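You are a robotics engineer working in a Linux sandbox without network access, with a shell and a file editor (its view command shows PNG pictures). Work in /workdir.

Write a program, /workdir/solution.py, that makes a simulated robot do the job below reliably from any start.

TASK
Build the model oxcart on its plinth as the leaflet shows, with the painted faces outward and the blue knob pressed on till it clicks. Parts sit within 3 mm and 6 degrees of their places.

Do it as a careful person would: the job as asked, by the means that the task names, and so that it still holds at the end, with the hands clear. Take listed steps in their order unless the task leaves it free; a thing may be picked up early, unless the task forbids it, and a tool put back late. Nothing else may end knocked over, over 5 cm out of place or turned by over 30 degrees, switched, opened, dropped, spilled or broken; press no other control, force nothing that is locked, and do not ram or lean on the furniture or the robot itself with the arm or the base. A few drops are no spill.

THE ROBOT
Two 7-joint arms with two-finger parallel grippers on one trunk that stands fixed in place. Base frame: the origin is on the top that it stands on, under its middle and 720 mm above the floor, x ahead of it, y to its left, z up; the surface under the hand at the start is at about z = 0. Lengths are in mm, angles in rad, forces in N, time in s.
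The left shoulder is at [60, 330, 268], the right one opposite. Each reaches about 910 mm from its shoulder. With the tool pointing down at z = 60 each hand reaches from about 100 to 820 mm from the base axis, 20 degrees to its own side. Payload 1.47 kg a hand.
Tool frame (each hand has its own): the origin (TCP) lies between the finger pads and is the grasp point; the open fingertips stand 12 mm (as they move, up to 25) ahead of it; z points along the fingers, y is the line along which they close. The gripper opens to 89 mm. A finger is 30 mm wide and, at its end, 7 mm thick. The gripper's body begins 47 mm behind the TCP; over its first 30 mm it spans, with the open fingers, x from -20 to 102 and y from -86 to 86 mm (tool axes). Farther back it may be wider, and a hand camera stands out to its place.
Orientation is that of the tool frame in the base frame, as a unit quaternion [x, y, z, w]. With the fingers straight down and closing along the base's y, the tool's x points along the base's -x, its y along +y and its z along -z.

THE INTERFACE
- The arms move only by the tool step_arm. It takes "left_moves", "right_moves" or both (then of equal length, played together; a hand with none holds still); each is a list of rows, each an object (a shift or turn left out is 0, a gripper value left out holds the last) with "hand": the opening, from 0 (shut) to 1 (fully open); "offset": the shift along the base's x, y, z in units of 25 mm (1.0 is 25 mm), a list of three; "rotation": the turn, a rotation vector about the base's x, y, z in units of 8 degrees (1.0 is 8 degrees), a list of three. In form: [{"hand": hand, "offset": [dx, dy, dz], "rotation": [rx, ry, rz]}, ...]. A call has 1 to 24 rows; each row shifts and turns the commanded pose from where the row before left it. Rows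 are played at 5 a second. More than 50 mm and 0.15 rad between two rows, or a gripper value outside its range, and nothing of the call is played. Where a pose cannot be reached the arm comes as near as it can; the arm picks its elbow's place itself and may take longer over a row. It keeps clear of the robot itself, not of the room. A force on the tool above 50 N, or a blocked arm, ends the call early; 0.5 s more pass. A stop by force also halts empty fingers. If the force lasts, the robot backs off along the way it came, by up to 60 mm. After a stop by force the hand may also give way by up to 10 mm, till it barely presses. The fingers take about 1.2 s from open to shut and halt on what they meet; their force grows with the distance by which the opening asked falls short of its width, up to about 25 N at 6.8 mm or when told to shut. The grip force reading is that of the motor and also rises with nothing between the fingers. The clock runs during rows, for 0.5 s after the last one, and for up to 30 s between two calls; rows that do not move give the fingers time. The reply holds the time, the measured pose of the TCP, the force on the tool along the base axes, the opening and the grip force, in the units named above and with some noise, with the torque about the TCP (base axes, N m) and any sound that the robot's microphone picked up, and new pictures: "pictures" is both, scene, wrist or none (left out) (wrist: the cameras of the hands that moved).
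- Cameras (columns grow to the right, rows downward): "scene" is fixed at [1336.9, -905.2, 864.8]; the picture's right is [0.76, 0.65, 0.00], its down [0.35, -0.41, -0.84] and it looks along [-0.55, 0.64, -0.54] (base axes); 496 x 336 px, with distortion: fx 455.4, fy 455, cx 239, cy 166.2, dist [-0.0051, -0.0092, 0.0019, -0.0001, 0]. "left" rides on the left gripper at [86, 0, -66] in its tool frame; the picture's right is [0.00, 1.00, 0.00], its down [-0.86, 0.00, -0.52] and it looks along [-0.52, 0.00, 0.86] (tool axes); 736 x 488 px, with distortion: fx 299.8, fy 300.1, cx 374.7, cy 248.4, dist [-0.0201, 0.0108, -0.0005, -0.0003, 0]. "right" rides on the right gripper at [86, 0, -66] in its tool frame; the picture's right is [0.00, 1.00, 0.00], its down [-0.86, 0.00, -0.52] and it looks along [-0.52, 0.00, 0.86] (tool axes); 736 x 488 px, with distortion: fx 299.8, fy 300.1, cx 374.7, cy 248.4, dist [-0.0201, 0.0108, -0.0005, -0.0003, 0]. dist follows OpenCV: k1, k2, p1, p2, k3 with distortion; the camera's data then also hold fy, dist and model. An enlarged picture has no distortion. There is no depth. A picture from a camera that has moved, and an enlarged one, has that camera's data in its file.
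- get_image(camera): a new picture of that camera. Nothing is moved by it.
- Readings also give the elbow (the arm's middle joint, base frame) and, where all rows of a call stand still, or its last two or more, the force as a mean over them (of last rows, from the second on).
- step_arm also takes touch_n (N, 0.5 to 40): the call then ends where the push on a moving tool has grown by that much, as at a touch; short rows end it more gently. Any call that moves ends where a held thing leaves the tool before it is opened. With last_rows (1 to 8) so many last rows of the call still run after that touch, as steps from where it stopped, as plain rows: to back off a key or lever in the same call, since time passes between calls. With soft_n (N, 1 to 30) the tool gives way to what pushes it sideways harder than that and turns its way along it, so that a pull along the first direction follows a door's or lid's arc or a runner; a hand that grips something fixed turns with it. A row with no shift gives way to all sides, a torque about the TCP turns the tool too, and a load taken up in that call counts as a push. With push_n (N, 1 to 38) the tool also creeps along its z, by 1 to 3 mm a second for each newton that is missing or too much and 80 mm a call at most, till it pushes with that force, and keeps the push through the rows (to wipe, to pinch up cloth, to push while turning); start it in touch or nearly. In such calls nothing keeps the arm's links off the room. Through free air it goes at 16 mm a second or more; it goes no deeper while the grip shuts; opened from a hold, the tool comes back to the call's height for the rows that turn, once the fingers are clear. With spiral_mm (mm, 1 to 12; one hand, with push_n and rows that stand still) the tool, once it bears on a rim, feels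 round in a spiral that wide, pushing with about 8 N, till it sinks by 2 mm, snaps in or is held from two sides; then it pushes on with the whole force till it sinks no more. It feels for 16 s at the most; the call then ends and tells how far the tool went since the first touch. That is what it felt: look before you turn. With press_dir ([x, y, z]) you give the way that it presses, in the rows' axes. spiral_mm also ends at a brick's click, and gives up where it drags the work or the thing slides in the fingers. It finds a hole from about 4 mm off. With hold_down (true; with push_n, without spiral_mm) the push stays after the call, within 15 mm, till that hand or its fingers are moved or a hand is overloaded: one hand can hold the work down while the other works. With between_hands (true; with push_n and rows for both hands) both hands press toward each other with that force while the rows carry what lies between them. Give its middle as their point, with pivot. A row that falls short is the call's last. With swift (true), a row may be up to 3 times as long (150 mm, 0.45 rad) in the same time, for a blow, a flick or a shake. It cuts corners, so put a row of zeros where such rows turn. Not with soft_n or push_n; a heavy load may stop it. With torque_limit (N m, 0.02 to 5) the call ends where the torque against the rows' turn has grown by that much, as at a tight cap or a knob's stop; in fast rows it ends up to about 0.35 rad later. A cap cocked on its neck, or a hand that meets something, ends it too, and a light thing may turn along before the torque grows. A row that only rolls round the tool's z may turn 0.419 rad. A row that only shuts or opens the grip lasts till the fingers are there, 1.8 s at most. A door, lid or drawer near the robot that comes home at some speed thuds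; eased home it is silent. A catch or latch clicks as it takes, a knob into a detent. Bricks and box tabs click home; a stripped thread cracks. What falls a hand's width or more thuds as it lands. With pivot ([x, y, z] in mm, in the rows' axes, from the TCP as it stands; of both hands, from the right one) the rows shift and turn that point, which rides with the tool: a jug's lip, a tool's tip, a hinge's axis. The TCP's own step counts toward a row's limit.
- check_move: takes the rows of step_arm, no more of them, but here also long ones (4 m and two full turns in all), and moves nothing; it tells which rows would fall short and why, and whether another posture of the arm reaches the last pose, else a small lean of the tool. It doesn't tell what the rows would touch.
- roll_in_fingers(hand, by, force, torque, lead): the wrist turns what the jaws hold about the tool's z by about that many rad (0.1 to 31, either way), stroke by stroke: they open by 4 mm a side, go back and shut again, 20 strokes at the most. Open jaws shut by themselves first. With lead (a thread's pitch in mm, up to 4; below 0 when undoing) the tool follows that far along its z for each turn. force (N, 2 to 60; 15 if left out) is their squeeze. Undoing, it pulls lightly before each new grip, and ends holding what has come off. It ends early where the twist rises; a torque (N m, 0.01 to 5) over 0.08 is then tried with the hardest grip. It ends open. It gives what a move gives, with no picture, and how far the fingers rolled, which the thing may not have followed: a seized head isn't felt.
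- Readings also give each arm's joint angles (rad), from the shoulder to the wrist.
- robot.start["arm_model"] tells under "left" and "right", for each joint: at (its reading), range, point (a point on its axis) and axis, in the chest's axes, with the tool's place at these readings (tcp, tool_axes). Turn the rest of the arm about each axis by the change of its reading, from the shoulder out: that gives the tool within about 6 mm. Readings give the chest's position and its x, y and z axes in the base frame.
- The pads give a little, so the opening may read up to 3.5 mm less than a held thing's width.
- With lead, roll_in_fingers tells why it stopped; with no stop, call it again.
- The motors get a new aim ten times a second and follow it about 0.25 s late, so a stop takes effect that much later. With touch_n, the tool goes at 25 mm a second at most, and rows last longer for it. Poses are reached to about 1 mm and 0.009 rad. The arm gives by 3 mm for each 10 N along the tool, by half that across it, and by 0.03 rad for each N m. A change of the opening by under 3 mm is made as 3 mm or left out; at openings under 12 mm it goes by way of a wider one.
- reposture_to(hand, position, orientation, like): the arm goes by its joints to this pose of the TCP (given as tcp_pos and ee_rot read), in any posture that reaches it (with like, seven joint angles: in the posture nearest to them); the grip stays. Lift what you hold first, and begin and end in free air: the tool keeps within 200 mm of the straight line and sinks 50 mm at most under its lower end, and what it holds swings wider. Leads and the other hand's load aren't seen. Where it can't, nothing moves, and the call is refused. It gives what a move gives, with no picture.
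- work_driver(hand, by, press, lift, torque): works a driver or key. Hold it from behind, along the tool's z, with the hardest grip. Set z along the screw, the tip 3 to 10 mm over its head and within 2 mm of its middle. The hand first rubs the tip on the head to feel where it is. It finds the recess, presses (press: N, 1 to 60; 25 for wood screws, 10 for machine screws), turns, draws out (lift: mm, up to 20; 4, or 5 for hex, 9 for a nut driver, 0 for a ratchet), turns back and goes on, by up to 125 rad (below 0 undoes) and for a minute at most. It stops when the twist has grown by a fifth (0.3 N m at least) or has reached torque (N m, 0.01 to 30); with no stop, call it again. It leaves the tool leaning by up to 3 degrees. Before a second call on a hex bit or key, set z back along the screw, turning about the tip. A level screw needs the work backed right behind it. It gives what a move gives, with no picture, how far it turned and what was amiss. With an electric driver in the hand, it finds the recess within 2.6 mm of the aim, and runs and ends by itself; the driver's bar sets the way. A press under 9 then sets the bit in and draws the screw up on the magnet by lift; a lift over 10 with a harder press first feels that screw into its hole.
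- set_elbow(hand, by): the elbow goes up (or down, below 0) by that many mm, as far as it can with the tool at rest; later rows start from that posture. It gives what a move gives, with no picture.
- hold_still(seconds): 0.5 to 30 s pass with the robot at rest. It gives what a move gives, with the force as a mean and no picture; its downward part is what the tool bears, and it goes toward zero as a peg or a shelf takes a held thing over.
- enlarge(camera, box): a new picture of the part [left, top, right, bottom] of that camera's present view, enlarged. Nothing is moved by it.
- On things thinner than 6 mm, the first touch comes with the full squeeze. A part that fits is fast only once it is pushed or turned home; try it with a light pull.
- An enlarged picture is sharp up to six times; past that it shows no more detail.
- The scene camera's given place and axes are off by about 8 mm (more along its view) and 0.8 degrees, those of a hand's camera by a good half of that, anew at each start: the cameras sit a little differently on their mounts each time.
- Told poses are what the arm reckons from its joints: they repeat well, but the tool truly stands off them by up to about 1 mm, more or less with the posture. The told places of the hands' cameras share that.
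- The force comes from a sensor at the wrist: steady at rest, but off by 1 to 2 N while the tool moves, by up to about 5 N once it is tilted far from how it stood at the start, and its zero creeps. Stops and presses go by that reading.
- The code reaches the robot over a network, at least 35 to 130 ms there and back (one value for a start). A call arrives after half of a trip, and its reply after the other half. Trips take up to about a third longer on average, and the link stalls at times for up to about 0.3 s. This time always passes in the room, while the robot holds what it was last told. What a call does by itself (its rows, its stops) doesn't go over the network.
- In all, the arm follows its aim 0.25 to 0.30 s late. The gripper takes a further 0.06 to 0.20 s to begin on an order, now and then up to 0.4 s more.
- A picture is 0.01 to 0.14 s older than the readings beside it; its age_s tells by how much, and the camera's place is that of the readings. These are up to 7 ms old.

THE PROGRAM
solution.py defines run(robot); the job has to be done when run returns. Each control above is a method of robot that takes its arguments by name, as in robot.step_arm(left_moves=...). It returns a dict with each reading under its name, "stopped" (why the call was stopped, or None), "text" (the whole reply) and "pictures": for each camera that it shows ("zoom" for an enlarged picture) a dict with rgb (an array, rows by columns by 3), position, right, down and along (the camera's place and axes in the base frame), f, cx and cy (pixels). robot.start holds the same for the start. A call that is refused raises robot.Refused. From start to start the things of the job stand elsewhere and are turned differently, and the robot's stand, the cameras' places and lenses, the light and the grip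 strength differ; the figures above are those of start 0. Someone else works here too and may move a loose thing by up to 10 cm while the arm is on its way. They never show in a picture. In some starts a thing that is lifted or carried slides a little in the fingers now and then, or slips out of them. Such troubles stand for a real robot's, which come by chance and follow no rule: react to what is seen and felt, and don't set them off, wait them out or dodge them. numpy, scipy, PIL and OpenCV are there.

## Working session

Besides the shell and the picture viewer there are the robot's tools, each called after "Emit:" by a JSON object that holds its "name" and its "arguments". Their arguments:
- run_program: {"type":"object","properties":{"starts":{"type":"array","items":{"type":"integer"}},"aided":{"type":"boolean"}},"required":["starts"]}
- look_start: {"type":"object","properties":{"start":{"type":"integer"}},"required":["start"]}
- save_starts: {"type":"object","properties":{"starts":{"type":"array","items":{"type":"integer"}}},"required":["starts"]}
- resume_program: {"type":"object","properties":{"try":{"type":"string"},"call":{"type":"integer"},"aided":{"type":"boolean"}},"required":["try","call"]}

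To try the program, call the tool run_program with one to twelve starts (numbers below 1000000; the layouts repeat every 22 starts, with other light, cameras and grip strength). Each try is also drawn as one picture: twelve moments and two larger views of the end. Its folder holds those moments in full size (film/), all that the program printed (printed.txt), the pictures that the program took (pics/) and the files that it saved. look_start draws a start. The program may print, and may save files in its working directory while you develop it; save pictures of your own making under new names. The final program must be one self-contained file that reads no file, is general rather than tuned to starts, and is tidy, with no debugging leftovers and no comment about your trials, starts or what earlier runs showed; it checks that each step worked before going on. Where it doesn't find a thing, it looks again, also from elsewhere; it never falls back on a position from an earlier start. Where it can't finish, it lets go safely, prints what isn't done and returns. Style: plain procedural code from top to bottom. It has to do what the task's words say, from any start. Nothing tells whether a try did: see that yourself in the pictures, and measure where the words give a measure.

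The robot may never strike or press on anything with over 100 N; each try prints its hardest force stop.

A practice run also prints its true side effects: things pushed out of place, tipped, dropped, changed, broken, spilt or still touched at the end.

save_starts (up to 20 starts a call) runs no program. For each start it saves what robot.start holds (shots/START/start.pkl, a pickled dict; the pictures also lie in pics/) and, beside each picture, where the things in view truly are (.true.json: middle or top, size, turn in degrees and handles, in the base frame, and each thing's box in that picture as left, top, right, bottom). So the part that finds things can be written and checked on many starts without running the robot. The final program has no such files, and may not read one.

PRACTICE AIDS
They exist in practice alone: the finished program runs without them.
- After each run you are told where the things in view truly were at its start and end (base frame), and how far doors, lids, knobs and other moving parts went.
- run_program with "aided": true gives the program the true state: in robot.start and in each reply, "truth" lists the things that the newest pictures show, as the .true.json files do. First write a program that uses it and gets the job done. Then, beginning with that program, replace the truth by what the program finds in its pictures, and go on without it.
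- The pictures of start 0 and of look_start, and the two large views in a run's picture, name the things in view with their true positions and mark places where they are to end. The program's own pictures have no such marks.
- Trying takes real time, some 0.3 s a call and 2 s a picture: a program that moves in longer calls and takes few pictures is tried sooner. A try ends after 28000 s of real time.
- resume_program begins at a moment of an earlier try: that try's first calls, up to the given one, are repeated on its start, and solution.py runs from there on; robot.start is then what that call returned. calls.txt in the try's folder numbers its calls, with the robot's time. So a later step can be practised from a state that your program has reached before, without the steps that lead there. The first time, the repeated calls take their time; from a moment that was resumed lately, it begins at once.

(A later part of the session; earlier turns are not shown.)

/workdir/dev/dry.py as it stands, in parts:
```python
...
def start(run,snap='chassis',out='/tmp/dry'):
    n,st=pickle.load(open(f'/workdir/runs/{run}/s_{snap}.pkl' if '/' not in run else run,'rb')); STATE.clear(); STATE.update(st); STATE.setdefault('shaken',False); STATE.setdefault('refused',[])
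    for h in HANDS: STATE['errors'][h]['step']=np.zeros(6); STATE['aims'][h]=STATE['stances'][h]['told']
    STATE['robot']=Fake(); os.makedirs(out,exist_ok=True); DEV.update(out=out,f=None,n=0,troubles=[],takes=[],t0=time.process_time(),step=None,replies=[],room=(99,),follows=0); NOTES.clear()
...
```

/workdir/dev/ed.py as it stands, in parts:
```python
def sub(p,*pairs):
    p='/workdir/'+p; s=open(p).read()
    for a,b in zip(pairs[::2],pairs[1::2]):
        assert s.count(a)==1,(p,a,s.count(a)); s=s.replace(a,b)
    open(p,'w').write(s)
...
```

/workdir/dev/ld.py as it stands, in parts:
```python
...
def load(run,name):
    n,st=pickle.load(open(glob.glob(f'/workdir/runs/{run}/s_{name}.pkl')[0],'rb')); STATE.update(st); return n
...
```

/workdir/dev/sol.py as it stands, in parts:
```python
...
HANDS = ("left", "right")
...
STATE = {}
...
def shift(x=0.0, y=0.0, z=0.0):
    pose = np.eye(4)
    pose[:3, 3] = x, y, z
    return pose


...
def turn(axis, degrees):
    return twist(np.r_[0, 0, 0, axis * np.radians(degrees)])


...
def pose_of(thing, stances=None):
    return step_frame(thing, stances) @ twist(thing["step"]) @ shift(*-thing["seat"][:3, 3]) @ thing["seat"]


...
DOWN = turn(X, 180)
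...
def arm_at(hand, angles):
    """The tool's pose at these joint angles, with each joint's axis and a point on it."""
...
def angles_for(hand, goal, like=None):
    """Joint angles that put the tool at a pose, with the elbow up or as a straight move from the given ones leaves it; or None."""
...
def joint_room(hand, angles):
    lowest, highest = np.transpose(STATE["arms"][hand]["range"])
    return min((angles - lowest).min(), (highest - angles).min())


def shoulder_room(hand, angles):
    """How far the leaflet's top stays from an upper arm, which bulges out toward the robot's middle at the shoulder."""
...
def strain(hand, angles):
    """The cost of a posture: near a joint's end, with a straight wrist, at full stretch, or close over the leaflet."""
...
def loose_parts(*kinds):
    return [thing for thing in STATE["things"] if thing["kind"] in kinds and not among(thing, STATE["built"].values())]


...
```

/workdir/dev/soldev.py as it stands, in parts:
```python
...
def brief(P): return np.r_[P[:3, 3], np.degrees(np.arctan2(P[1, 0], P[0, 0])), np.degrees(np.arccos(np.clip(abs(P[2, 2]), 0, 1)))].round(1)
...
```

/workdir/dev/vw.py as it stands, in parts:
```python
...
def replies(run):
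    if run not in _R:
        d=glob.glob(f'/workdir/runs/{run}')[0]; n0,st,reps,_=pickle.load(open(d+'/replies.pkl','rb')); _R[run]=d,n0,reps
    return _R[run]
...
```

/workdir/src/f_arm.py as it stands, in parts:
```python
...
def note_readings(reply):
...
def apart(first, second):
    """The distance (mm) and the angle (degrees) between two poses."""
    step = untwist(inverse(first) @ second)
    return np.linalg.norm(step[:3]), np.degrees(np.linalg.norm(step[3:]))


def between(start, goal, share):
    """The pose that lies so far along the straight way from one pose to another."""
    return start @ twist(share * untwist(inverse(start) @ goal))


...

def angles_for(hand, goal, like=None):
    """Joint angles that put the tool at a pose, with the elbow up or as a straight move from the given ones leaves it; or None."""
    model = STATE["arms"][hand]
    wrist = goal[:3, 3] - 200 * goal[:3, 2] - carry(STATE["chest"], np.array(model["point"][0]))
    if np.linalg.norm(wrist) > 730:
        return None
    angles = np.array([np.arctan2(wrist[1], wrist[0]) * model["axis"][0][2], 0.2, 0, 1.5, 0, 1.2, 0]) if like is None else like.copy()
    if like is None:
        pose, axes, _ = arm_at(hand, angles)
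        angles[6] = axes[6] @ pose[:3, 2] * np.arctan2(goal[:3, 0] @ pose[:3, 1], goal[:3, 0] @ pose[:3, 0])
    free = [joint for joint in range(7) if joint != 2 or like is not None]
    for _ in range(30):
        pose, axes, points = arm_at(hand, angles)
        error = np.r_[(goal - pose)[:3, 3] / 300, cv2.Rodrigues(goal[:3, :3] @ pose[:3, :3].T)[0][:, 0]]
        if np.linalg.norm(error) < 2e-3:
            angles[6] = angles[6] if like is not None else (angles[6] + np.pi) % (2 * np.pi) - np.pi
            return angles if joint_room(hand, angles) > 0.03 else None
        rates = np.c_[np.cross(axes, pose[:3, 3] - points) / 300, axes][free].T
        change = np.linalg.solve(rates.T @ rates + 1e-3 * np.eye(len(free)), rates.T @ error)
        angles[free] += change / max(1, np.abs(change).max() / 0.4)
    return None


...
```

View /tmp/m1.png

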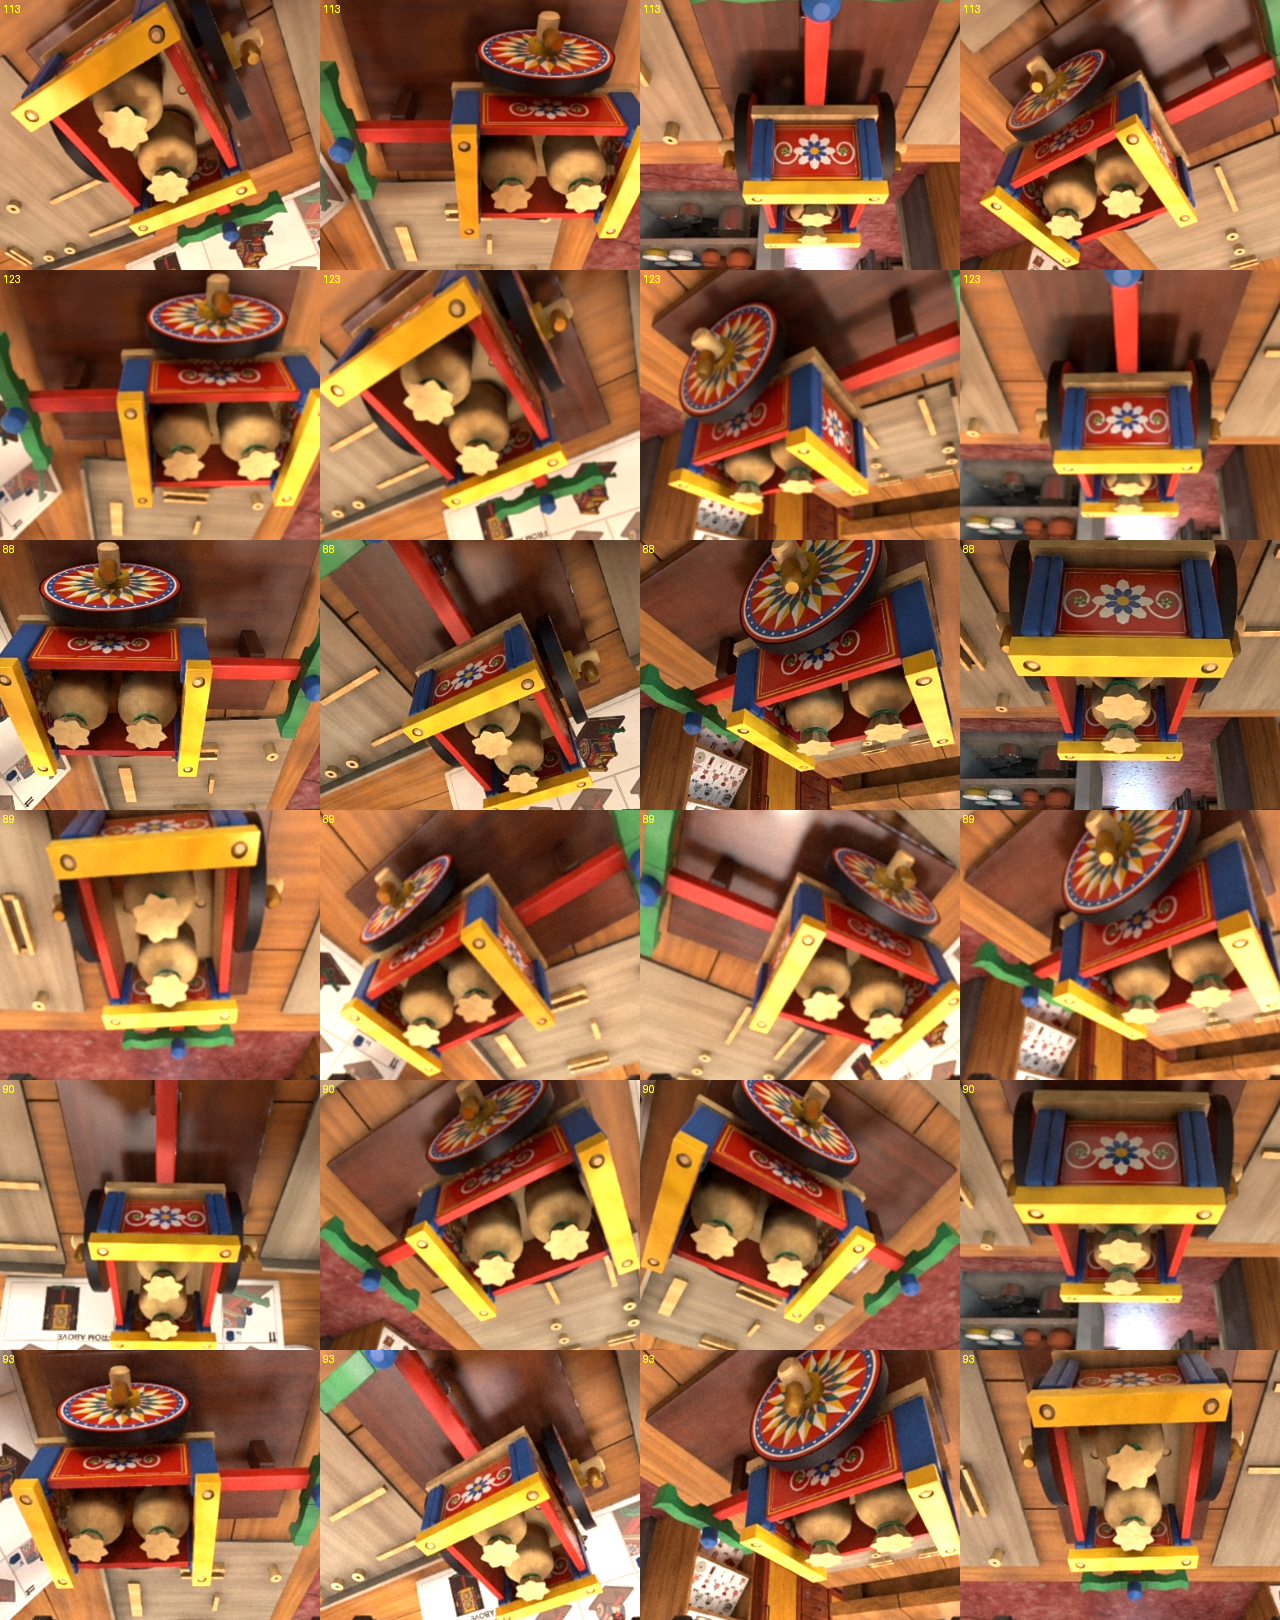

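View /tmp/m2.png

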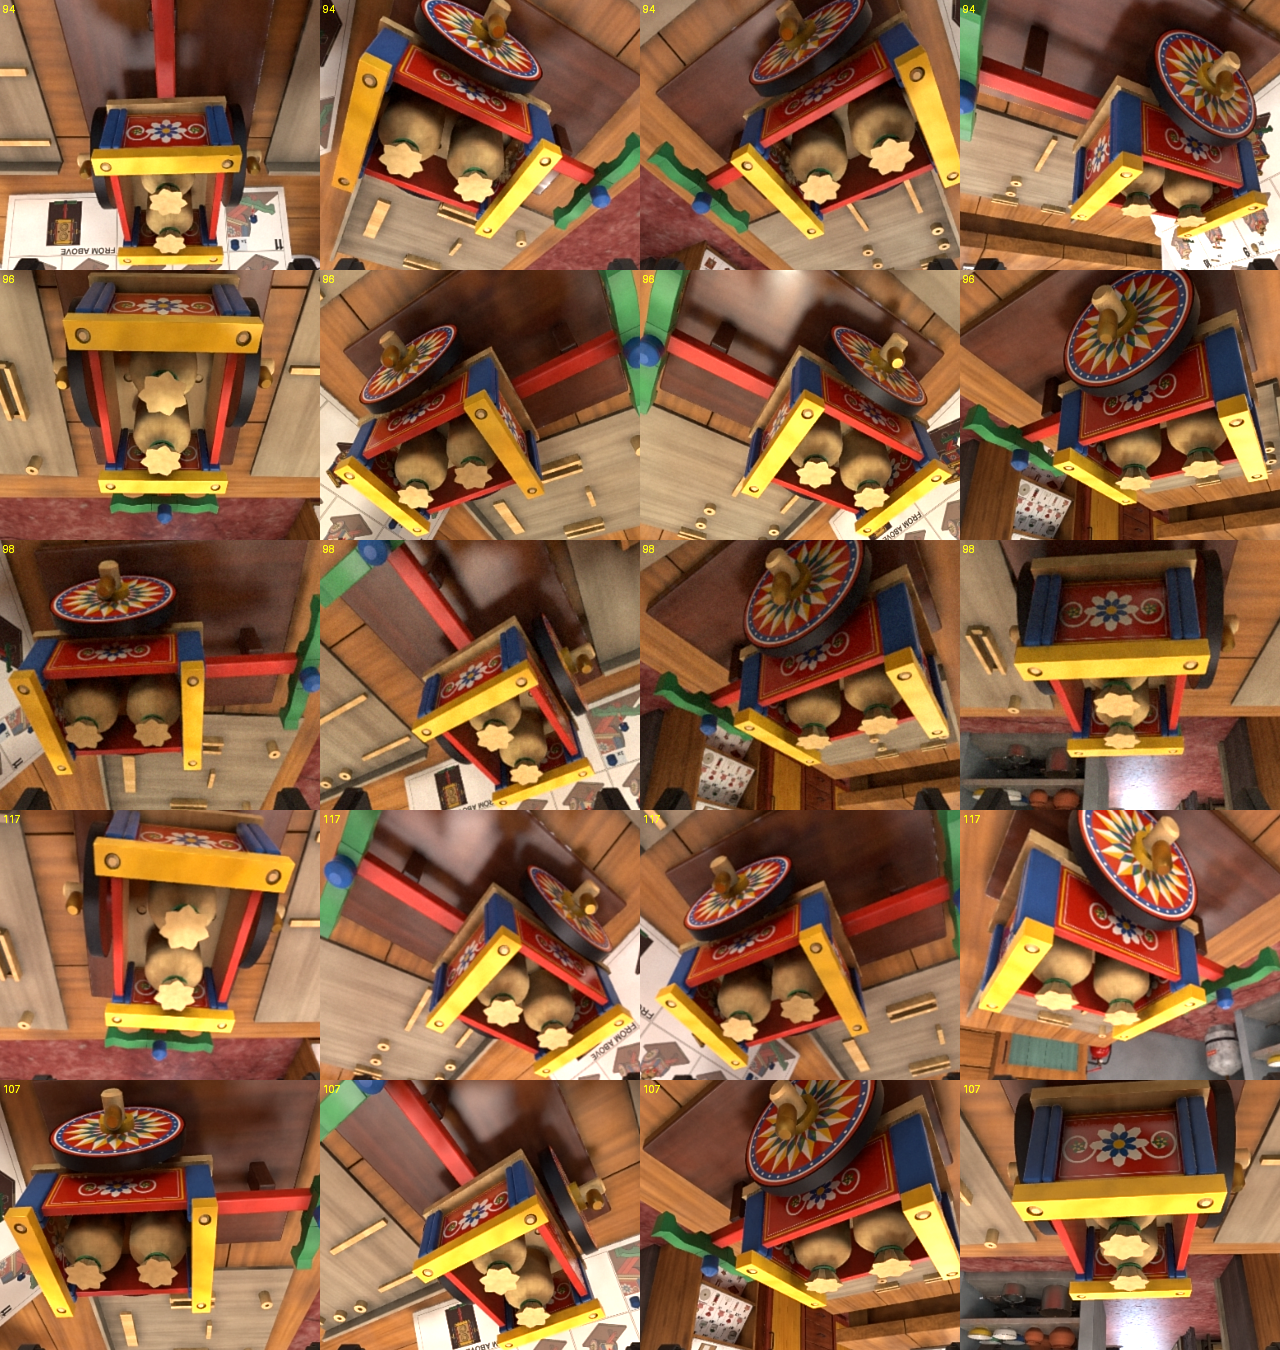

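```bash
cd /workdir/dev; python build.py final; ./py lint.py; cd ..; wc -l solution.py; awk 'length>140' solution.py | wc -l; grep -n -E 'open\(|pickle|imwrite|truth|DEV|print\(|import |TODO|debug|start [0-9]|trial' solution.py; python -m pyflakes solution.py 2>&1 | head; sed -n '1,/^def agreement/p' src/e_find.py; sed -n '/^def likeness/,$p' src/e_find.py
```

```text
[True, True] True
unused ['run'] []
2324 solution.py
0
7:import functools
8:import itertools
10:import cv2
11:import numpy as np
12:from scipy.spatial import ConvexHull
13:from scipy.spatial.distance import cdist
14:from scipy.spatial.transform import Rotation
2320:        print("The oxcart is built and the knob has clicked.")
2323:        print(f"Stopped: {trouble}. Not done: {', '.join(undone) or 'the last check'}.")
python3.13: No module named pyflakes


# ---------------------------------------------------------------- colours

TABLE_COLOUR = np.array([139.0, 87.0, 48.0])
# Paint, how common it is, then the mean and the spread of log(red / green), log(blue / green) and log brightness.
SHADES = [("table", 0.6, 0.51, -0.62, 4.0, 0.07, 0.1, 0.3), ("table", 4, 0.43, -0.53, 4.53, 0.04, 0.07, 0.15),
          ("tray", 0.5, 0.26, -0.28, 4.1, 0.06, 0.06, 0.3), ("tray", 1.2, 0.21, -0.27, 4.72, 0.03, 0.04, 0.17),
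          ("dark", 0.2, 0.6, -0.45, 3.6, 0.07, 0.11, 0.3), ("dark", 0.5, 0.45, -0.26, 4.18, 0.06, 0.05, 0.17),
          ("dark", 0.3, 0.31, -0.18, 4.53, 0.06, 0.04, 0.2), ("room", 0.7, 0.66, -0.14, 4.27, 0.07, 0.05, 0.2),
          ("red", 0.7, 1.17, -0.44, 3.73, 0.22, 0.12, 0.3), ("red", 0.5, 0.88, -0.27, 4.39, 0.22, 0.1, 0.25),
          ("blue", 0.3, 0.05, 0.2, 3.6, 0.15, 0.15, 0.46), ("blue", 0.7, -0.26, 0.4, 3.95, 0.14, 0.12, 0.35),
          ("yellow", 0.3, 0.38, -1.27, 4.3, 0.06, 0.28, 0.26), ("yellow", 0.7, 0.32, -1.1, 4.85, 0.05, 0.22, 0.17),
          ("green", 0.4, -0.3, -0.57, 3.9, 0.18, 0.1, 0.25), ("green", 0.6, -0.48, -0.52, 4.48, 0.14, 0.08, 0.2),
          ("wood", 0.5, 0.33, -0.5, 4.45, 0.06, 0.05, 0.24), ("wood", 1, 0.27, -0.46, 4.97, 0.04, 0.05, 0.17),
          ("wood", 0.8, 0.26, -0.46, 4.6, 0.04, 0.05, 0.28), ("brass", 0.08, 0.34, -0.73, 4.62, 0.04, 0.08, 0.16),
          ("brass", 0.25, 0.56, -1.1, 3.68, 0.08, 0.2, 0.2), ("brass", 0.25, 0.43, -0.82, 4.14, 0.06, 0.14, 0.2),
          ("black", 0.7, 0.18, -0.1, 3.55, 0.1, 0.09, 0.33), ("paper", 1, 0.1, -0.12, 5.25, 0.04, 0.04, 0.2)]
TINT_LOW, TINT_STEP, TINT_BINS = np.array([-1.0, -1.9, 2.4]), np.array([0.025, 0.025, 0.2]), (112, 112, 16)


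@functools.lru_cache(None)
def paint_chances():
    """For each paint and each bin of colours, the chance that such a pixel shows that paint."""
    tints = TINT_LOW + TINT_STEP * (np.indices(TINT_BINS).reshape(3, -1).T + 0.5)
    chances = np.zeros((len(PAINTS), len(tints)), np.float32)
    for paint, weight, *numbers in SHADES:
        mean, spread = np.reshape(numbers, (2, 3))
        chances[PAINTS.index(paint)] += weight / spread.prod() * (1 + (((tints - mean) / spread) ** 2).sum(1) / 12) ** -7.5
    chances /= chances.sum(0) + 0.1
    for paint, lookalike, share in (("red", "room", 0.33), ("brass", "yellow", 0.5), ("black", "blue", 0.33)):
        chances[PAINTS.index(paint)] += share * chances[PAINTS.index(lookalike)]
    return chances


def tint_of(rgb):
    logs = np.log(rgb + 8)
    return np.stack([logs[..., 0] - logs[..., 1], logs[..., 2] - logs[..., 1], logs.mean(-1)], axis=-1)


def balance_colours(views):
    """Sets a camera's colour gains so that the table top has its usual colour."""
    spots = np.mgrid[250:700:8, -500:500:8, 0:1].reshape(3, -1).T
    pixels = [project(view, inverse(camera_pose(view)), spots) for view in views]
    colours = np.concatenate([sample(view["rgb"], at[None])[0][in_picture(view, at)] for view, at in zip(views, pixels)])
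    gain = np.ones(3)
    for width in (0.25, 0.15, 0.15):
        like = (np.abs(tint_of(colours * gain) - tint_of(TABLE_COLOUR)) < (width, width, 0.7)).all(1)
        gain = TABLE_COLOUR / np.median(colours[like], axis=0)
    STATE["gains"][views[0]["hand"]] = gain.astype(np.float32)


def colour_bins(hand, rgb):
    cells = ((tint_of(rgb * STATE["gains"][hand]) - TINT_LOW) / TINT_STEP).astype(np.int32)
    return np.ravel_multi_index(np.moveaxis(cells, -1, 0), TINT_BINS, mode="clip").astype(np.int32)


def tint_bins(view):
    if "bins" not in view:
        view["bins"] = colour_bins(view["hand"], view["rgb"])
    return view["bins"]


# ---------------------------------------------------------------- finding things

def table_area():
    """The lowest and the highest corner of the part of the table that lies before the robot."""
    return pose_of(STATE["tables"])[:2, 3] + np.array([(-560, -550), (5, 550)])


def known_scene(view, but=None):
    """The view with, for every third pixel, the depth of the nearest known thing and the paint it accounts for (255: any)."""
    rows, columns = (np.array(view["rgb"].shape[:2]) + 2) // 3
    rays = np.stack([*np.meshgrid(np.arange(columns) * 3 + 1, np.arange(rows) * 3 + 1), np.ones((rows, columns))], -1)
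    rays = (rays @ np.linalg.inv(view["lens"]).T).astype(np.float32)
    depth, claimed = np.full((rows, columns), 1e4, np.float32), np.zeros((rows, columns), np.uint8)
    to_camera = inverse(camera_pose(view))
    for shape, pose in blockers_in(view, but):
        pose = to_camera @ pose
        solids = [solid for solid in shape["solids"] if not solid.get("flat")]
        for solid, planes in zip(solids, np.split(shape["planes"], shape["first_plane"][1:])):
            pixels = project(view, pose, solid["corners"]) / 3
            (left, top), (right, bottom) = np.clip([pixels.min(0), pixels.max(0) + 1], 0, (columns, rows)).astype(int)
            if left == right or top == bottom or carry(pose, solid["corners"])[:, 2].max() < 5:
                continue
            normals = pose[:3, :3] @ planes[:, :3].T
            rates = rays[top:bottom, left:right] @ normals.astype(np.float32) + np.float32(1e-12)
            crossings = (pose[:3, 3] @ normals - planes[:, 3]).astype(np.float32) / rates
            enter, leave = np.where(rates < 0, crossings, 0).max(2), np.where(rates > 0, crossings, 1e4).min(2)
            nearer = (enter < leave) & (enter < depth[top:bottom, left:right])
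            depth[top:bottom, left:right][nearer] = enter[nearer]
            claimed[top:bottom, left:right][nearer] = PAINTS.index(solid["paint"]) if solid["paint"] in ("tray", "dark") else 255
    return dict(view, bins=tint_bins(view), to_camera=to_camera, depth=depth, claimed=cv2.dilate(claimed, np.ones((3, 3))))


def paint_evidence(scene, points, paints):
    """From -1 to 1: whether the picture shows these paints at these points; 0 where it cannot tell."""
    pixels = project(scene, scene["to_camera"], points)
    distance = points @ scene["to_camera"][2, :3] + scene["to_camera"][2, 3]
    shown = in_picture(scene, pixels, 1) & (distance > 20) & (distance < 620)
    columns, rows = np.moveaxis(np.where(shown[..., None], pixels + 0.5, 0).astype(np.int32), -1, 0)
    shown &= scene["depth"][rows // 3, columns // 3] > distance - 4
    evidence = np.minimum(3 * paint_chances()[paints, scene["bins"][rows, columns]] - 1, 1)
    claimed = scene["claimed"][rows // 3, columns // 3]
    return np.where(((claimed == 255) | (claimed == paints)) & (evidence > 0), 0.25, 1) * evidence * shown, shown


def merit(shape, poses, scenes, count):
    """How well each of these poses of a shape explains the colours in the pictures."""
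    skin = shape["skin"][(shape["skin"][:, 6] > 1) & ((shape["skin"][:, 3:6] @ poses[:, 2, :3].T).max(1) > -0.8)][:count]
    turns = poses[:, :3, :3].transpose(0, 2, 1)
    points, normals = skin[:, :3] @ turns + poses[:, None, :3, 3], skin[:, 3:6] @ turns
    total = np.zeros(len(poses))
    for scene in scenes:
        facing = np.maximum(dot(unit(inverse(scene["to_camera"])[:3, 3] - points), normals), 0)
        total += (facing * paint_evidence(scene, points, skin[:, 6].astype(int))[0]).mean(1)
    return 4 * total / len(scenes)


def moved_poses(pose, frame, steps):
    """A pose moved by each of the steps, which count in the given frame."""
    moves = np.tile(np.eye(4), (len(steps), 1, 1))
    moves[:, :3, :3], moves[:, :3, 3] = Rotation.from_rotvec(steps[:, 3:]).as_matrix(), steps[:, :3]
    return frame @ moves @ inverse(frame) @ pose


def best_pose_near(shape, pose, frame, spread, scenes, rounds=8):
    """Searches about a pose, in ever narrower random steps, for the one that best explains the colours."""
    mean, width = np.zeros(6), spread
    for _ in range(rounds):
        steps = mean + width * STATE["dice"].normal(size=(120, 6))
        merits = merit(shape, moved_poses(pose, frame, steps), scenes, 120 + 2 * int(shape["radius"]))
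        merits -= 0.002 * ((steps / spread) ** 2).sum(1)
        best = np.argsort(-merits)[:14]
        mean, width = steps[best].mean(0), 0.35 * width + 0.75 * steps[best].std(0)
    return merits[best].mean(), moved_poses(pose, frame, mean[None])[0]


def agreement(thing, views):
def likeness(thing, views):
    """From 0 to 1: how well the views bear out that a thing is where it is thought to be."""
    edges, paint, count = agreement(thing, views)
    return edges * paint * count / (count + 30)


def gap_under(thing):
    """How far a thing would float over the table and what stands on it; below zero where it would sink in."""
    points = cloud_of(thing)[::2]
    gaps = [least_gap(shape_of(each["kind"]), pose_of(each), points) for each in STATE["things"] if not each.get("lost")]
    return min(gaps + [points[:, 2].min()])


def is_double(thing):
    """Whether a candidate is merely a known thing of its kind, seen again."""
    shape = shape_of(thing["kind"])
    inner = carry(pose_of(thing), shape["skin"][:200, :3] - 2 * shape["skin"][:200, 3:6])
    return any((depth_inside(shape, carry(inverse(pose_of(known)), inner)) < 0).mean() > 0.2
               for known in STATE["things"] if known["kind"] == thing["kind"] and not known.get("lost"))


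def right_way_up(gate, views):
    """Turns a gate's pose over if the views show that the curls beside its flower reach farther down than up."""
    upright = 0.0
    for view in views:
        to_camera = inverse(camera_pose(view)) @ pose_of(gate)
        facing = unit(inverse(to_camera)[:3, 3])[1]
        curls = np.array([[(x, 3.2 * np.sign(facing), 28.4 + rise) for x in (-24, -21, 21, 24)] for rise in (12, -8.4, -12, 8.4)])
        upright += facing ** 2 * tint_of(sample(view["rgb"], project(view, to_camera, curls)))[..., 0].mean(1) @ (-1, -1, 1, 1)
    if upright < -0.5:
        seat(gate, None, pose_of(gate) @ shift(0, 0, 56.8) @ turn(Y, 180), gate["slack"])


def settle(thing, views):
    """Fits a candidate to the views' edges and gives it a score."""
    radius = shape_of(thing["kind"])["radius"]
    adjust(views, [thing], [thing], [reach for reach in (30, 24, 18, 12, 9, 6, 4) if reach < radius / 9] + [3, 2, 2])
    odd = 0.005 * ((thing["step"] / thing["slack"]) ** 2).sum() + 0.05 * (pose_of(thing)[2, 2] < 0.8) + is_double(thing)
    if thing["slack"] is FREE:
        odd += 0.04
        seat(thing, None, pose_of(thing), slack((50, 50, 2), (5, 5, 50)))
    if thing["kind"] == "gate":
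        right_way_up(thing, views)
    return likeness(thing, views) - odd - 0.03 * np.clip(abs(gap_under(thing)) - 1.5, 0, 10) * (radius < 150), thing


def variant_of(thing, scenes, attempt):
    """Another candidate worth trying: the thing a little aside, leaning otherwise, or turned over."""
    kind, shape, pose, dice = thing["kind"], shape_of(thing["kind"]), pose_of(thing), STATE["dice"]
    if shape["radius"] > 150:
        return seat(dict(kind=kind), None, pose @ twist(dice.normal(0, slack((25, 12, 0), (0, 0, 5)))), thing["slack"])
    if attempt < 3 or attempt > 5 and attempt % 2:
        spread = slack(3, 15) if attempt < 3 else slack(3 + shape["radius"] / 6, 25)
        pose = best_pose_near(shape, pose, shift(*centre_of(thing)), spread, scenes)[1]
    else:
        change = turn(np.eye(3)[attempt % 3], 180) if attempt < 6 else twist(dice.normal(0, slack(2.5, 6)))
        pose = shift(0, 0, -gap_under(thing)) @ pose @ shift(*shape["centre"]) @ change @ shift(*-shape["centre"])
    return seat(dict(kind=kind), None, pose, FREE)


def search(kind, views, area, anyhow, hints=()):
    """Candidates for an unknown thing at rest on the ground, lying anyhow or near a hinted pose: (score, thing), best first."""
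    shape = shape_of(kind)
    large = shape["radius"] > 150
    guesses = []
    scenes = [known_scene(view) for view in views]
    for _, pose, grounded, near in rough_guesses(kind, scenes, area, rests_of(kind), anyhow)[:8]:
        tilt = 12 if not grounded else 0.3 if large else 4
        rise = 6 if not grounded else tilt / 3
        spread = slack((2 + shape["radius"] / 8,) * 2 + (rise,), (tilt, tilt, 10))
        worth, better = best_pose_near(shape, pose, shift(*carry(pose, shape["centre"])), spread, near)
        thing = seat(dict(kind=kind), None, pose, slack((50, 50, rise), (tilt, tilt, 50)) if grounded else FREE)
        guesses.append((worth * len(near) / (len(near) + 1), set_pose(thing, better), near))
    guesses.sort(key=lambda guess: -guess[0])
    things = [thing for _, thing, _ in guesses[:2 if large else 4]]
    if things and kind == "plinth":
        things[1:] = [seat(dict(kind=kind), None, pose_of(things[0]) @ HALF_TURN, things[0]["slack"])]
    found = [settle(thing, views) for thing in things + [seat(dict(kind=kind), None, hint, FREE) for hint in hints]]
    for attempt in range(18 if found else 0):
        found.sort(key=lambda pair: -pair[0])
        if found[0][0] < (0.5 if large else 0.4) or attempt < 6 and not large:
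            found.append(settle(variant_of(found[0][1], scenes, attempt), views))
    return sorted(found, key=lambda pair: -pair[0])
```

```bash
cd /workdir/dev; (./py dry.py 034_start92 > /tmp/a.txt 2>&1 & ./py dry.py 034_start123 > /tmp/b.txt 2>&1; wait); cat /tmp/a.txt /tmp/b.txt
```

```text
Still running in the background as job /tmp/bash_jobs.1000/7c6633fda5f5 (pid 16222).
```

```bash
cat /tmp/a.txt /tmp/b.txt; tail -n 3 /tmp/dry/92/log.txt /tmp/dry/123/log.txt | cut -c1-200; grep -E 'TROUBLE|^==| take|put_down' /tmp/dry/123/log.txt | tail -12 | cut -c1-190
```

```text
034_start123 OK calls 463 cpu 390 chas:r0 whee:r0 whee:r0 pin:r2 pin:r2 side:l2 side:l2 gate:l0 gate:l0 sack:l0 sack:l0 bar:l2 bar:l2 yoke:l2 knob:r2 knob:r8 room (3, 'l', 'yoke', 365) low 15 | 396:put knob 403:rip was found in which the knob can  |
==> /tmp/dry/92/log.txt <==
 TROUBLE 381 there is no clear way for the left hand
   382 hold r[ 330. -480.  300.   90.    0.] w88.8 F[0 0 0]  
== yoke call 382 cpu 504

==> /tmp/dry/123/log.txt <==
 inspect yoke [0. 0. 0. 0. 0. 0.] [  1.   1. 100.]
 inspect knob [0. 0. 0. 0. 0. 0.] [  1.   1. 100.]
   463 repo r[ 330. -480.  300.   90.    0.] w88.8 F[0 0 0]  room 6
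 take bar  left [ 580.2  178.     8.3 -172.6    0.6] tool [575.8 209.7  36.5  97.4   0.6] cost 2.33 open 34 cpu 45
== rear bar call 333 cpu 46
 take bar  left [461.2 469.4   0.5 -37.5   1.3] tool [ 481.2  494.4   28.7 -127.5    1.3] cost 2.38 open 34 cpu 53
== yoke call 358 cpu 54
 take yoke  left [ 667.5   13.    -0.2 -161.2    0.7] tool [667.1  12.9  35.8 -71.2   0.7] cost 1.51 open 33.4 cpu 56
== knob call 383 cpu 57
 take knob  right [ 394.8 -158.6    8.9  172.    89. ] tool [ 397.2 -142.1   29.2   82.     1. ] cost 1.51 open 36.2 cpu 352
 put_down knob
 TROUBLE 403 no grip was found in which the knob can be set in
== knob call 404 cpu 361
 take knob  right [ 457.6 -288.8   17.2    0.    90. ] tool [ 457.6 -306.3   40.2   90.    45. ] cost 8.13 open 36.2 cpu 387
== press 434
```

```bash
kill -- -$(cat /tmp/bash_jobs.1000/7c6633fda5f5/pid); cd /workdir/dev; grep -n -E 'TROUBLE|^==| take|put_down' /tmp/dry/92/log.txt | tail -42 | cut -c1-170 | head -30; awk '/^== yoke/{f=1} f' /tmp/dry/92/log.txt | grep -v hold | head -24 | cut -c1-170; ls /tmp/dry/92 | tr '\n' ' '
```

```text
1:== chassis call 0 cpu 0
2: take chassis  right [ 396.9 -270.4   26.2   -0.3    0.1] tool [ 438.9 -270.6   41.1   -0.3    0.1] cost 0.09 open 34 cpu 3
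32:== left wheel call 26 cpu 4
33: take wheel  right [ 508.5 -185.9   62.1   -0.3    0.2] tool [ 508.5 -185.8  105.    -0.3    0.2] cost 0.25 open 29.4 cpu 5
65:== right wheel call 52 cpu 6
66: take wheel  right [ 508.  -356.1   62.1 -180.     0.4] tool [ 508.  -356.3  105.     0.     0.4] cost 0.00 open 29.4 cpu 6
98:== left pin call 78 cpu 7
99: take pin  right [ 702.7 -374.5    0.2 -151.7    0.9] tool [ 704.9 -385.5   48.8  -76.6   14.2] cost 2.46 open 30.8 cpu 13
130:== right pin call 105 cpu 15
131: take pin  right [ 620.5 -469.7   -0.1 -178.8    0.9] tool [ 626.3 -479.2   48.6  121.1   14.1] cost 2.15 open 30.8 cpu 20
161:== floor call 131 cpu 22
197:== left side call 165 cpu 23
198: take side  left [440.2 285.   20.1 180.    0.1] tool [440.3 285.   83.9  -0.    0.1] cost 2.05 open 25.6 cpu 27
228:== right side call 191 cpu 28
229: take side  left [440.4 334.6  20.1  -0.    0.2] tool [440.3 334.4  83.8  -0.    0.2] cost 2.27 open 25.6 cpu 32
256:== front gate call 214 cpu 33
257: take gate  left [505.5 382.4   7.8  -0.2   0.3] tool [505.3 382.7  55.5  -0.2   0.3] cost 0.16 open 24.4 cpu 34
287:== rear gate call 240 cpu 35
288: take gate  left [405.2 382.9   7.7  -0.1   0.3] tool [408.1 382.7  55.   -0.1  14.8] cost 0.75 open 24.4 cpu 37
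320:== front sack call 268 cpu 43
321: take sack  left [ 302.3  447.9   -0.4 -117.2    0.4] tool [304.9 450.   81.   47.9  15.2] cost 1.81 open 47 cpu 99
356:== rear sack call 299 cpu 110
357: take sack  left [ 534.5  456.7   -0.4 -135.9    0.5] tool [536.3 449.8  83.3 104.   29.5] cost 1.91 open 47 cpu 141
387:== front bar call 325 cpu 142
388: take bar  left [324.6  85.7  -0.2  -7.9   0.9] tool [328.5 110.4  27.9 -97.9   0.9] cost 4.14 open 34 cpu 161
416:== rear bar call 349 cpu 162
417: take bar  left [683.1 160.4   0.2   0.5   4.7] tool [680.5 185.5  29.8 -89.5   4.7] cost 4.17 open 23 cpu 181
448:== yoke call 376 cpu 183
449: take yoke  left [ 689.8  338.7   -0.1 -169.8    1.8] tool [686.4 352.2  31.9 -82.9  60.1] cost 9.18 open 33.4 cpu 339
454: TROUBLE 380 there is no clear way for the left hand
== yoke call 376 cpu 183
 take yoke  left [ 689.8  338.7   -0.1 -169.8    1.8] tool [686.4 352.2  31.9 -82.9  60.1] cost 9.18 open 33.4 cpu 339
   377 step3 touch_n=12 r[168.  -58.4 365.8 180.   35. ] w88.8 F[0 0 0]  
   378 repo r[ 313.  -404.   325.3  103.7   13.5] w88.8 F[0 0 0]  
   379 repo r[ 315.  -379.4  300.    90.     0. ] w88.8 F[0 0 0]  
   380 step4 touch_n=12 r[ 330. -480.  300.   90.    0.] w88.8 F[0 0 0]  
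 TROUBLE 380 there is no clear way for the left hand
== yoke call 381 cpu 346
 take yoke  left [ 689.8  338.7   -0.1 -169.8    1.8] tool [686.4 352.2  31.9 -82.9  60.1] cost 11.18 open 33.4 cpu 500
 TROUBLE 381 there is no clear way for the left hand
== yoke call 382 cpu 504
log.txt s_chassis.pkl s_floor.pkl s_front_bar.pkl s_front_gate.pkl s_front_sack.pkl s_left_pin.pkl s_left_side.pkl s_left_wheel.pkl s_rear_bar.pkl s_rear_gate.pkl s_rear_sack.pkl s_right_pin.pkl s_right_side.pkl s_right_wheel.pkl s_yoke.pkl 
```

```bash
cd /workdir/dev; cat > t49.py <<'EOF'
from dry import *
start('/tmp/dry/92/s_yoke.pkl',out='/tmp/dry/x')
B=STATE['built']; goal=pose_of(B['chassis'])@shift(176.1,0,3); y=loose_parts('yoke')[0]
def terms(h,p):
    a=angles_for(h,p)
    if a is None: return None
    j=arm_at(h,a)[2]; return a.round(2),'jr %.2f reach %.0f room %.1f strain %.1f'%(joint_room(h,a),np.linalg.norm(j[4]-j[0]),shoulder_room(h,a),strain(h,a))
print(brief(goal),brief(pose_of(y)))
for h in HANDS:
    for lean in (0,15,30,-15):
        for name,at in (('goal',goal),('start',pose_of(y))):
            p=shift(*at[:3,3])@shift(0,0,16)@turn(X,(-1 if h=='left' else 1)*lean)@DOWN@shift(0,0,-15)
            print(h,name,lean,terms(h,p),'| back',terms(h,p@shift(0,0,-55))[1] if terms(h,p@shift(0,0,-55)) else None)
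print([ (t['kind'],brief(pose_of(t))) for t in loose_parts('knob','yoke','leaflet','body_tray')])
EOF
./py t49.py; grep -E ' take' ../runs/032_start70/log.txt | cut -c1-150 | tail -8
```

```text
[616.3 -15.1  75.3  -0.    0.1] [ 689.8  338.7   -0.1 -169.8    1.8]
left goal 0 (array([ 0.56,  0.76,  0.  ,  1.3 , -0.  ,  1.08,  0.56]), 'jr 1.30 reach 585 room 15.3 strain 0.0') | back jr 1.27 reach 595 room 20.0 strain 0.0
left start 0 (array([-0.01,  0.78,  0.  ,  1.5 , -0.  ,  0.87, -0.01]), 'jr 1.28 reach 554 room -9.6 strain 33.4') | back jr 1.37 reach 558 room -4.9 strain 12.1
left goal 15 (array([0.49, 0.66, 0.  , 1.51, 0.3 , 0.87, 0.3 ]), 'jr 1.40 reach 551 room 22.5 strain 0.0') | back jr 1.49 reach 554 room 28.9 strain 0.0
left start 15 (array([-0.1 ,  0.8 ,  0.  ,  1.46,  0.33,  0.93, -0.3 ]), 'jr 1.26 reach 560 room -11.9 strain 48.4') | back jr 1.34 reach 564 room -10.5 strain 39.2
left goal 30 (array([ 0.43,  0.62,  0.  ,  1.63,  0.7 ,  0.79, -0.05]), 'jr 1.44 reach 530 room 23.3 strain 0.0') | back jr 1.50 reach 525 room 28.9 strain 0.0
left start 30 (array([-0.19,  0.87,  0.  ,  1.37,  0.59,  1.08, -0.52]), 'jr 1.19 reach 574 room -7.6 strain 23.2') | back jr 1.24 reach 581 room -5.7 strain 14.8
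left goal -15 (array([ 0.63,  0.95,  0.  ,  0.95, -0.21,  1.4 ,  0.69]), 'jr 1.01 reach 624 room -1.7 strain 4.0') | back jr 0.75 reach 642 room -6.4 strain 20.1
left start -15 (array([ 0.07,  0.8 ,  0.  ,  1.47, -0.33,  0.92,  0.28]), 'jr 1.26 reach 558 room -6.7 strain 18.8') | back jr 1.34 reach 562 room -0.2 strain 1.2
right goal 0 (array([0.52, 0.7 , 0.  , 1.4 , 0.  , 1.04, 0.52]), 'jr 1.36 reach 570 room 18.2 strain 0.0') | back jr 1.38 reach 580 room 22.9 strain 0.0
right start 0 None | back None
right goal 15 (array([0.44, 0.61, 0.  , 1.59, 0.31, 0.85, 0.25]), 'jr 1.45 reach 539 room 21.3 strain 0.0') | back jr 1.53 reach 543 room 26.0 strain 0.0
right start 15 None | back None
right goal 30 (array([ 0.38,  0.58,  0.  ,  1.69,  0.71,  0.8 , -0.11]), 'jr 1.47 reach 520 room 19.2 strain 0.0') | back jr 1.46 reach 517 room 21.8 strain 0.0
right start 30 None | back None
right goal -15 (array([ 0.6 ,  0.85,  0.  ,  1.13, -0.22,  1.32,  0.67]), 'jr 1.18 reach 606 room 6.4 strain 0.0') | back jr 1.01 reach 624 room 5.8 strain 0.5
right start -15 None | back None
[('body_tray', array([437.1, 178.8,  -0.2,  -0. ,   0. ])), ('leaflet', array([265.2,   5.6,  -0. ,  -2.4,   0.3])), ('yoke', array([ 689.8,  338.7,   -0.1, -169.8,    1.8])), ('knob', array([ 464.6, -518.5,   -0.7, -114.6,    1.7]))]
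 take gate  left [504.3 383.4   7.7   0.1   0.1] tool [504.3 383.3  55.3   0.1   0.1] cost 0.16 open 24.4 cpu 160
 take gate  left [404.6 383.    7.7   0.2   0.5] tool [404.7 382.7  55.4   0.2   0.5] cost 0.16 open 24.4 cpu 165
 take sack  left [ 533.6  457.6   -0.4 -114.3    0.3] tool [533.3 458.   81.3  65.7   0.3] cost 0.16 open 47 cpu 171
 take sack  left [ 301.3  448.4   -0.  -152.     0.3] tool [301.7 448.6  81.7 103.    0.3] cost 0.35 open 47 cpu 179
 take bar  left [323.9  86.2  -0.3  -7.8   2.3] tool [328.5 110.9  27.8 -97.8   2.3] cost 4.48 open 34 cpu 201
 take bar  left [682.7 161.7  -0.1   0.6   4. ] tool [680.4 186.7  29.5  90.6   4. ] cost 4.42 open 23 cpu 226
 take yoke  left [ 689.1  339.8   -0.3 -169.7    1.6] tool [688.1 339.7  35.6 -79.7   1.6] cost 1.54 open 33.4 cpu 232
 take knob  right [ 465.2 -518.3   -0.8 -147.8    1. ] tool [ 465.7 -518.    29.1   32.2    1. ] cost 1.10 open 36.2 cpu 244
```

```bash
cd /workdir/dev; cat > /tmp/e.py <<'EOF'
from ed import *
sub('src/f_arm.py',
'''def angles_for(hand, goal, like=None):
    """Joint angles that put the tool at a pose, with the elbow up or as a straight move from the given ones leaves it; or None."""
''','''def angles_for(hand, goal, like=None, swivel=0.0):
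    """Joint angles that put the tool at a pose, or None.

    The elbow is as a straight move from the given angles leaves it, or else up and swung aside by the swivel (rad).
    """
''',
'''    angles = np.array([np.arctan2(wrist[1], wrist[0]) * model["axis"][0][2], 0.2, 0, 1.5, 0, 1.2, 0]) if like is None else like.copy()
''','''    heading = np.arctan2(wrist[1], wrist[0]) * model["axis"][0][2]
    angles = np.array([heading, 0.2, swivel, 1.5, 0, 1.2, 0]) if like is None else like.copy()
''')
EOF
PYTHONPATH=. python /tmp/e.py && python build.py; cat > t49.py <<'EOF'
from dry import *
for snap,h,side in (('/tmp/dry/92/s_yoke.pkl','left',1),('/workdir/runs/034_start88/s_yoke.pkl','right',-1)):
  start(snap,out='/tmp/dry/x'); print(h)
  for x,y in ((690,339),(690,480),(690,180),(550,340),(550,450),(450,450),(400,330),(330,450),(550,150),(690,0),(330,86)):
    p=shift(x,side*y,30)@turn(Z,-side*80)@DOWN; out=[]
    for sw in (0,0.3,-0.3,0.6,-0.6,0.9,-0.9):
        a=angles_for(h,p,None,sw); out.append('   -' if a is None else '%4.0f'%shoulder_room(h,a))
    print('  ',x,y,*out)
EOF
./py t49.py
cat > t50.py <<'EOF'
"""how well the like-IK predicts the robot's own elbow in straight moves"""
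from dry import *
rows=[]
for run in ('034_start88','034_start93','034_start107'):
    start(run,'end'); rep=pickle.load(open(f'/workdir/runs/{run}/replies.pkl','rb'))[2]; last={}
    for c,r in rep:
        for h in HANDS:
            if h+'_joint angles' not in r: continue
            note_readings(r); s=STATE['stances'][h]
            if c=='step_arm' and h in last and apart(last[h]['told'],s['told'])[0]>20 and abs(last[h]['angles'][2])>0.15:
                a=last[h]['angles']
                for sh in np.linspace(0,1,6)[1:]:
                    a=angles_for(h,between(last[h]['told'],s['told'],sh),a) if a is not None else None
                if a is not None: rows.append((apart(last[h]['told'],s['told'])[0],last[h]['angles'][2],s['angles'][2],a[2],s['angles'][0]-a[0]))
            last[h]=s
rows=np.array(rows)
for lo,hi in((20,70),(70,150),(150,900)):
    k=rows[(rows[:,0]>lo)&(rows[:,0]<=hi)]; print(lo,hi,len(k),'q3 before %.2f'%np.abs(k[:,1]).mean(),'err q3',np.percentile(np.abs(k[:,2]-k[:,3]),[50,90,100]),'err q1',np.percentile(np.abs(k[:,4]),[50,90,100]))
EOF
./py t50.py
```

```text
left
   690 339  -10   -5   -1   -1   -1   -1  -10
   690 480   -6   -1  -15   -1  -13   10  -22
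   690 180   -3  -13    2   -8   -1   -3   -7
   550 340    7   -3   30   -1   42    9   36
   550 450   -6   -0   12    1   27   24   27
   450 450   -4   -1   17   -3   43   27   56
   400 330   15   -4   45   -1   66   -2   77
   330 450   -1   -2   -2    2   28   32   50
   550 150   31   10   43   -6   42   -0   34
   690 0  -28  -32  -24  -36  -27  -29  -34
   330 86   72   55   78   28   71   -6   53
right
   690 339    3   -9    7  -20    6  -15   -2
   690 480  -11  -18   -5  -15   -7  -11  -15
   690 180    4   -3    8  -16    6  -28   -4
   550 340   27    5   43  -15   43  -10   33
   550 450    7   -8   32  -11   37   -6   28
   450 450    8  -10   41  -10   56   -5   55
   400 330   42    7   61  -11   68  -10   64
   330 450   -1  -13   22  -10   51  -12   61
   550 150   40   29   42    3   35  -13   21
   690 0  -17  -25  -17  -35  -21  -45  -28
   330 86   68   65   59   52   40   18   46
20 70 94 q3 before 0.35 err q3 [0.   0.   0.06] err q1 [0.   0.01 0.06]
70 150 7 q3 before 0.28 err q3 [0.   0.06 0.12] err q1 [0.   0.05 0.1 ]
150 900 18 q3 before 0.26 err q3 [0.01 0.05 0.08] err q1 [0.01 0.05 0.15]
```

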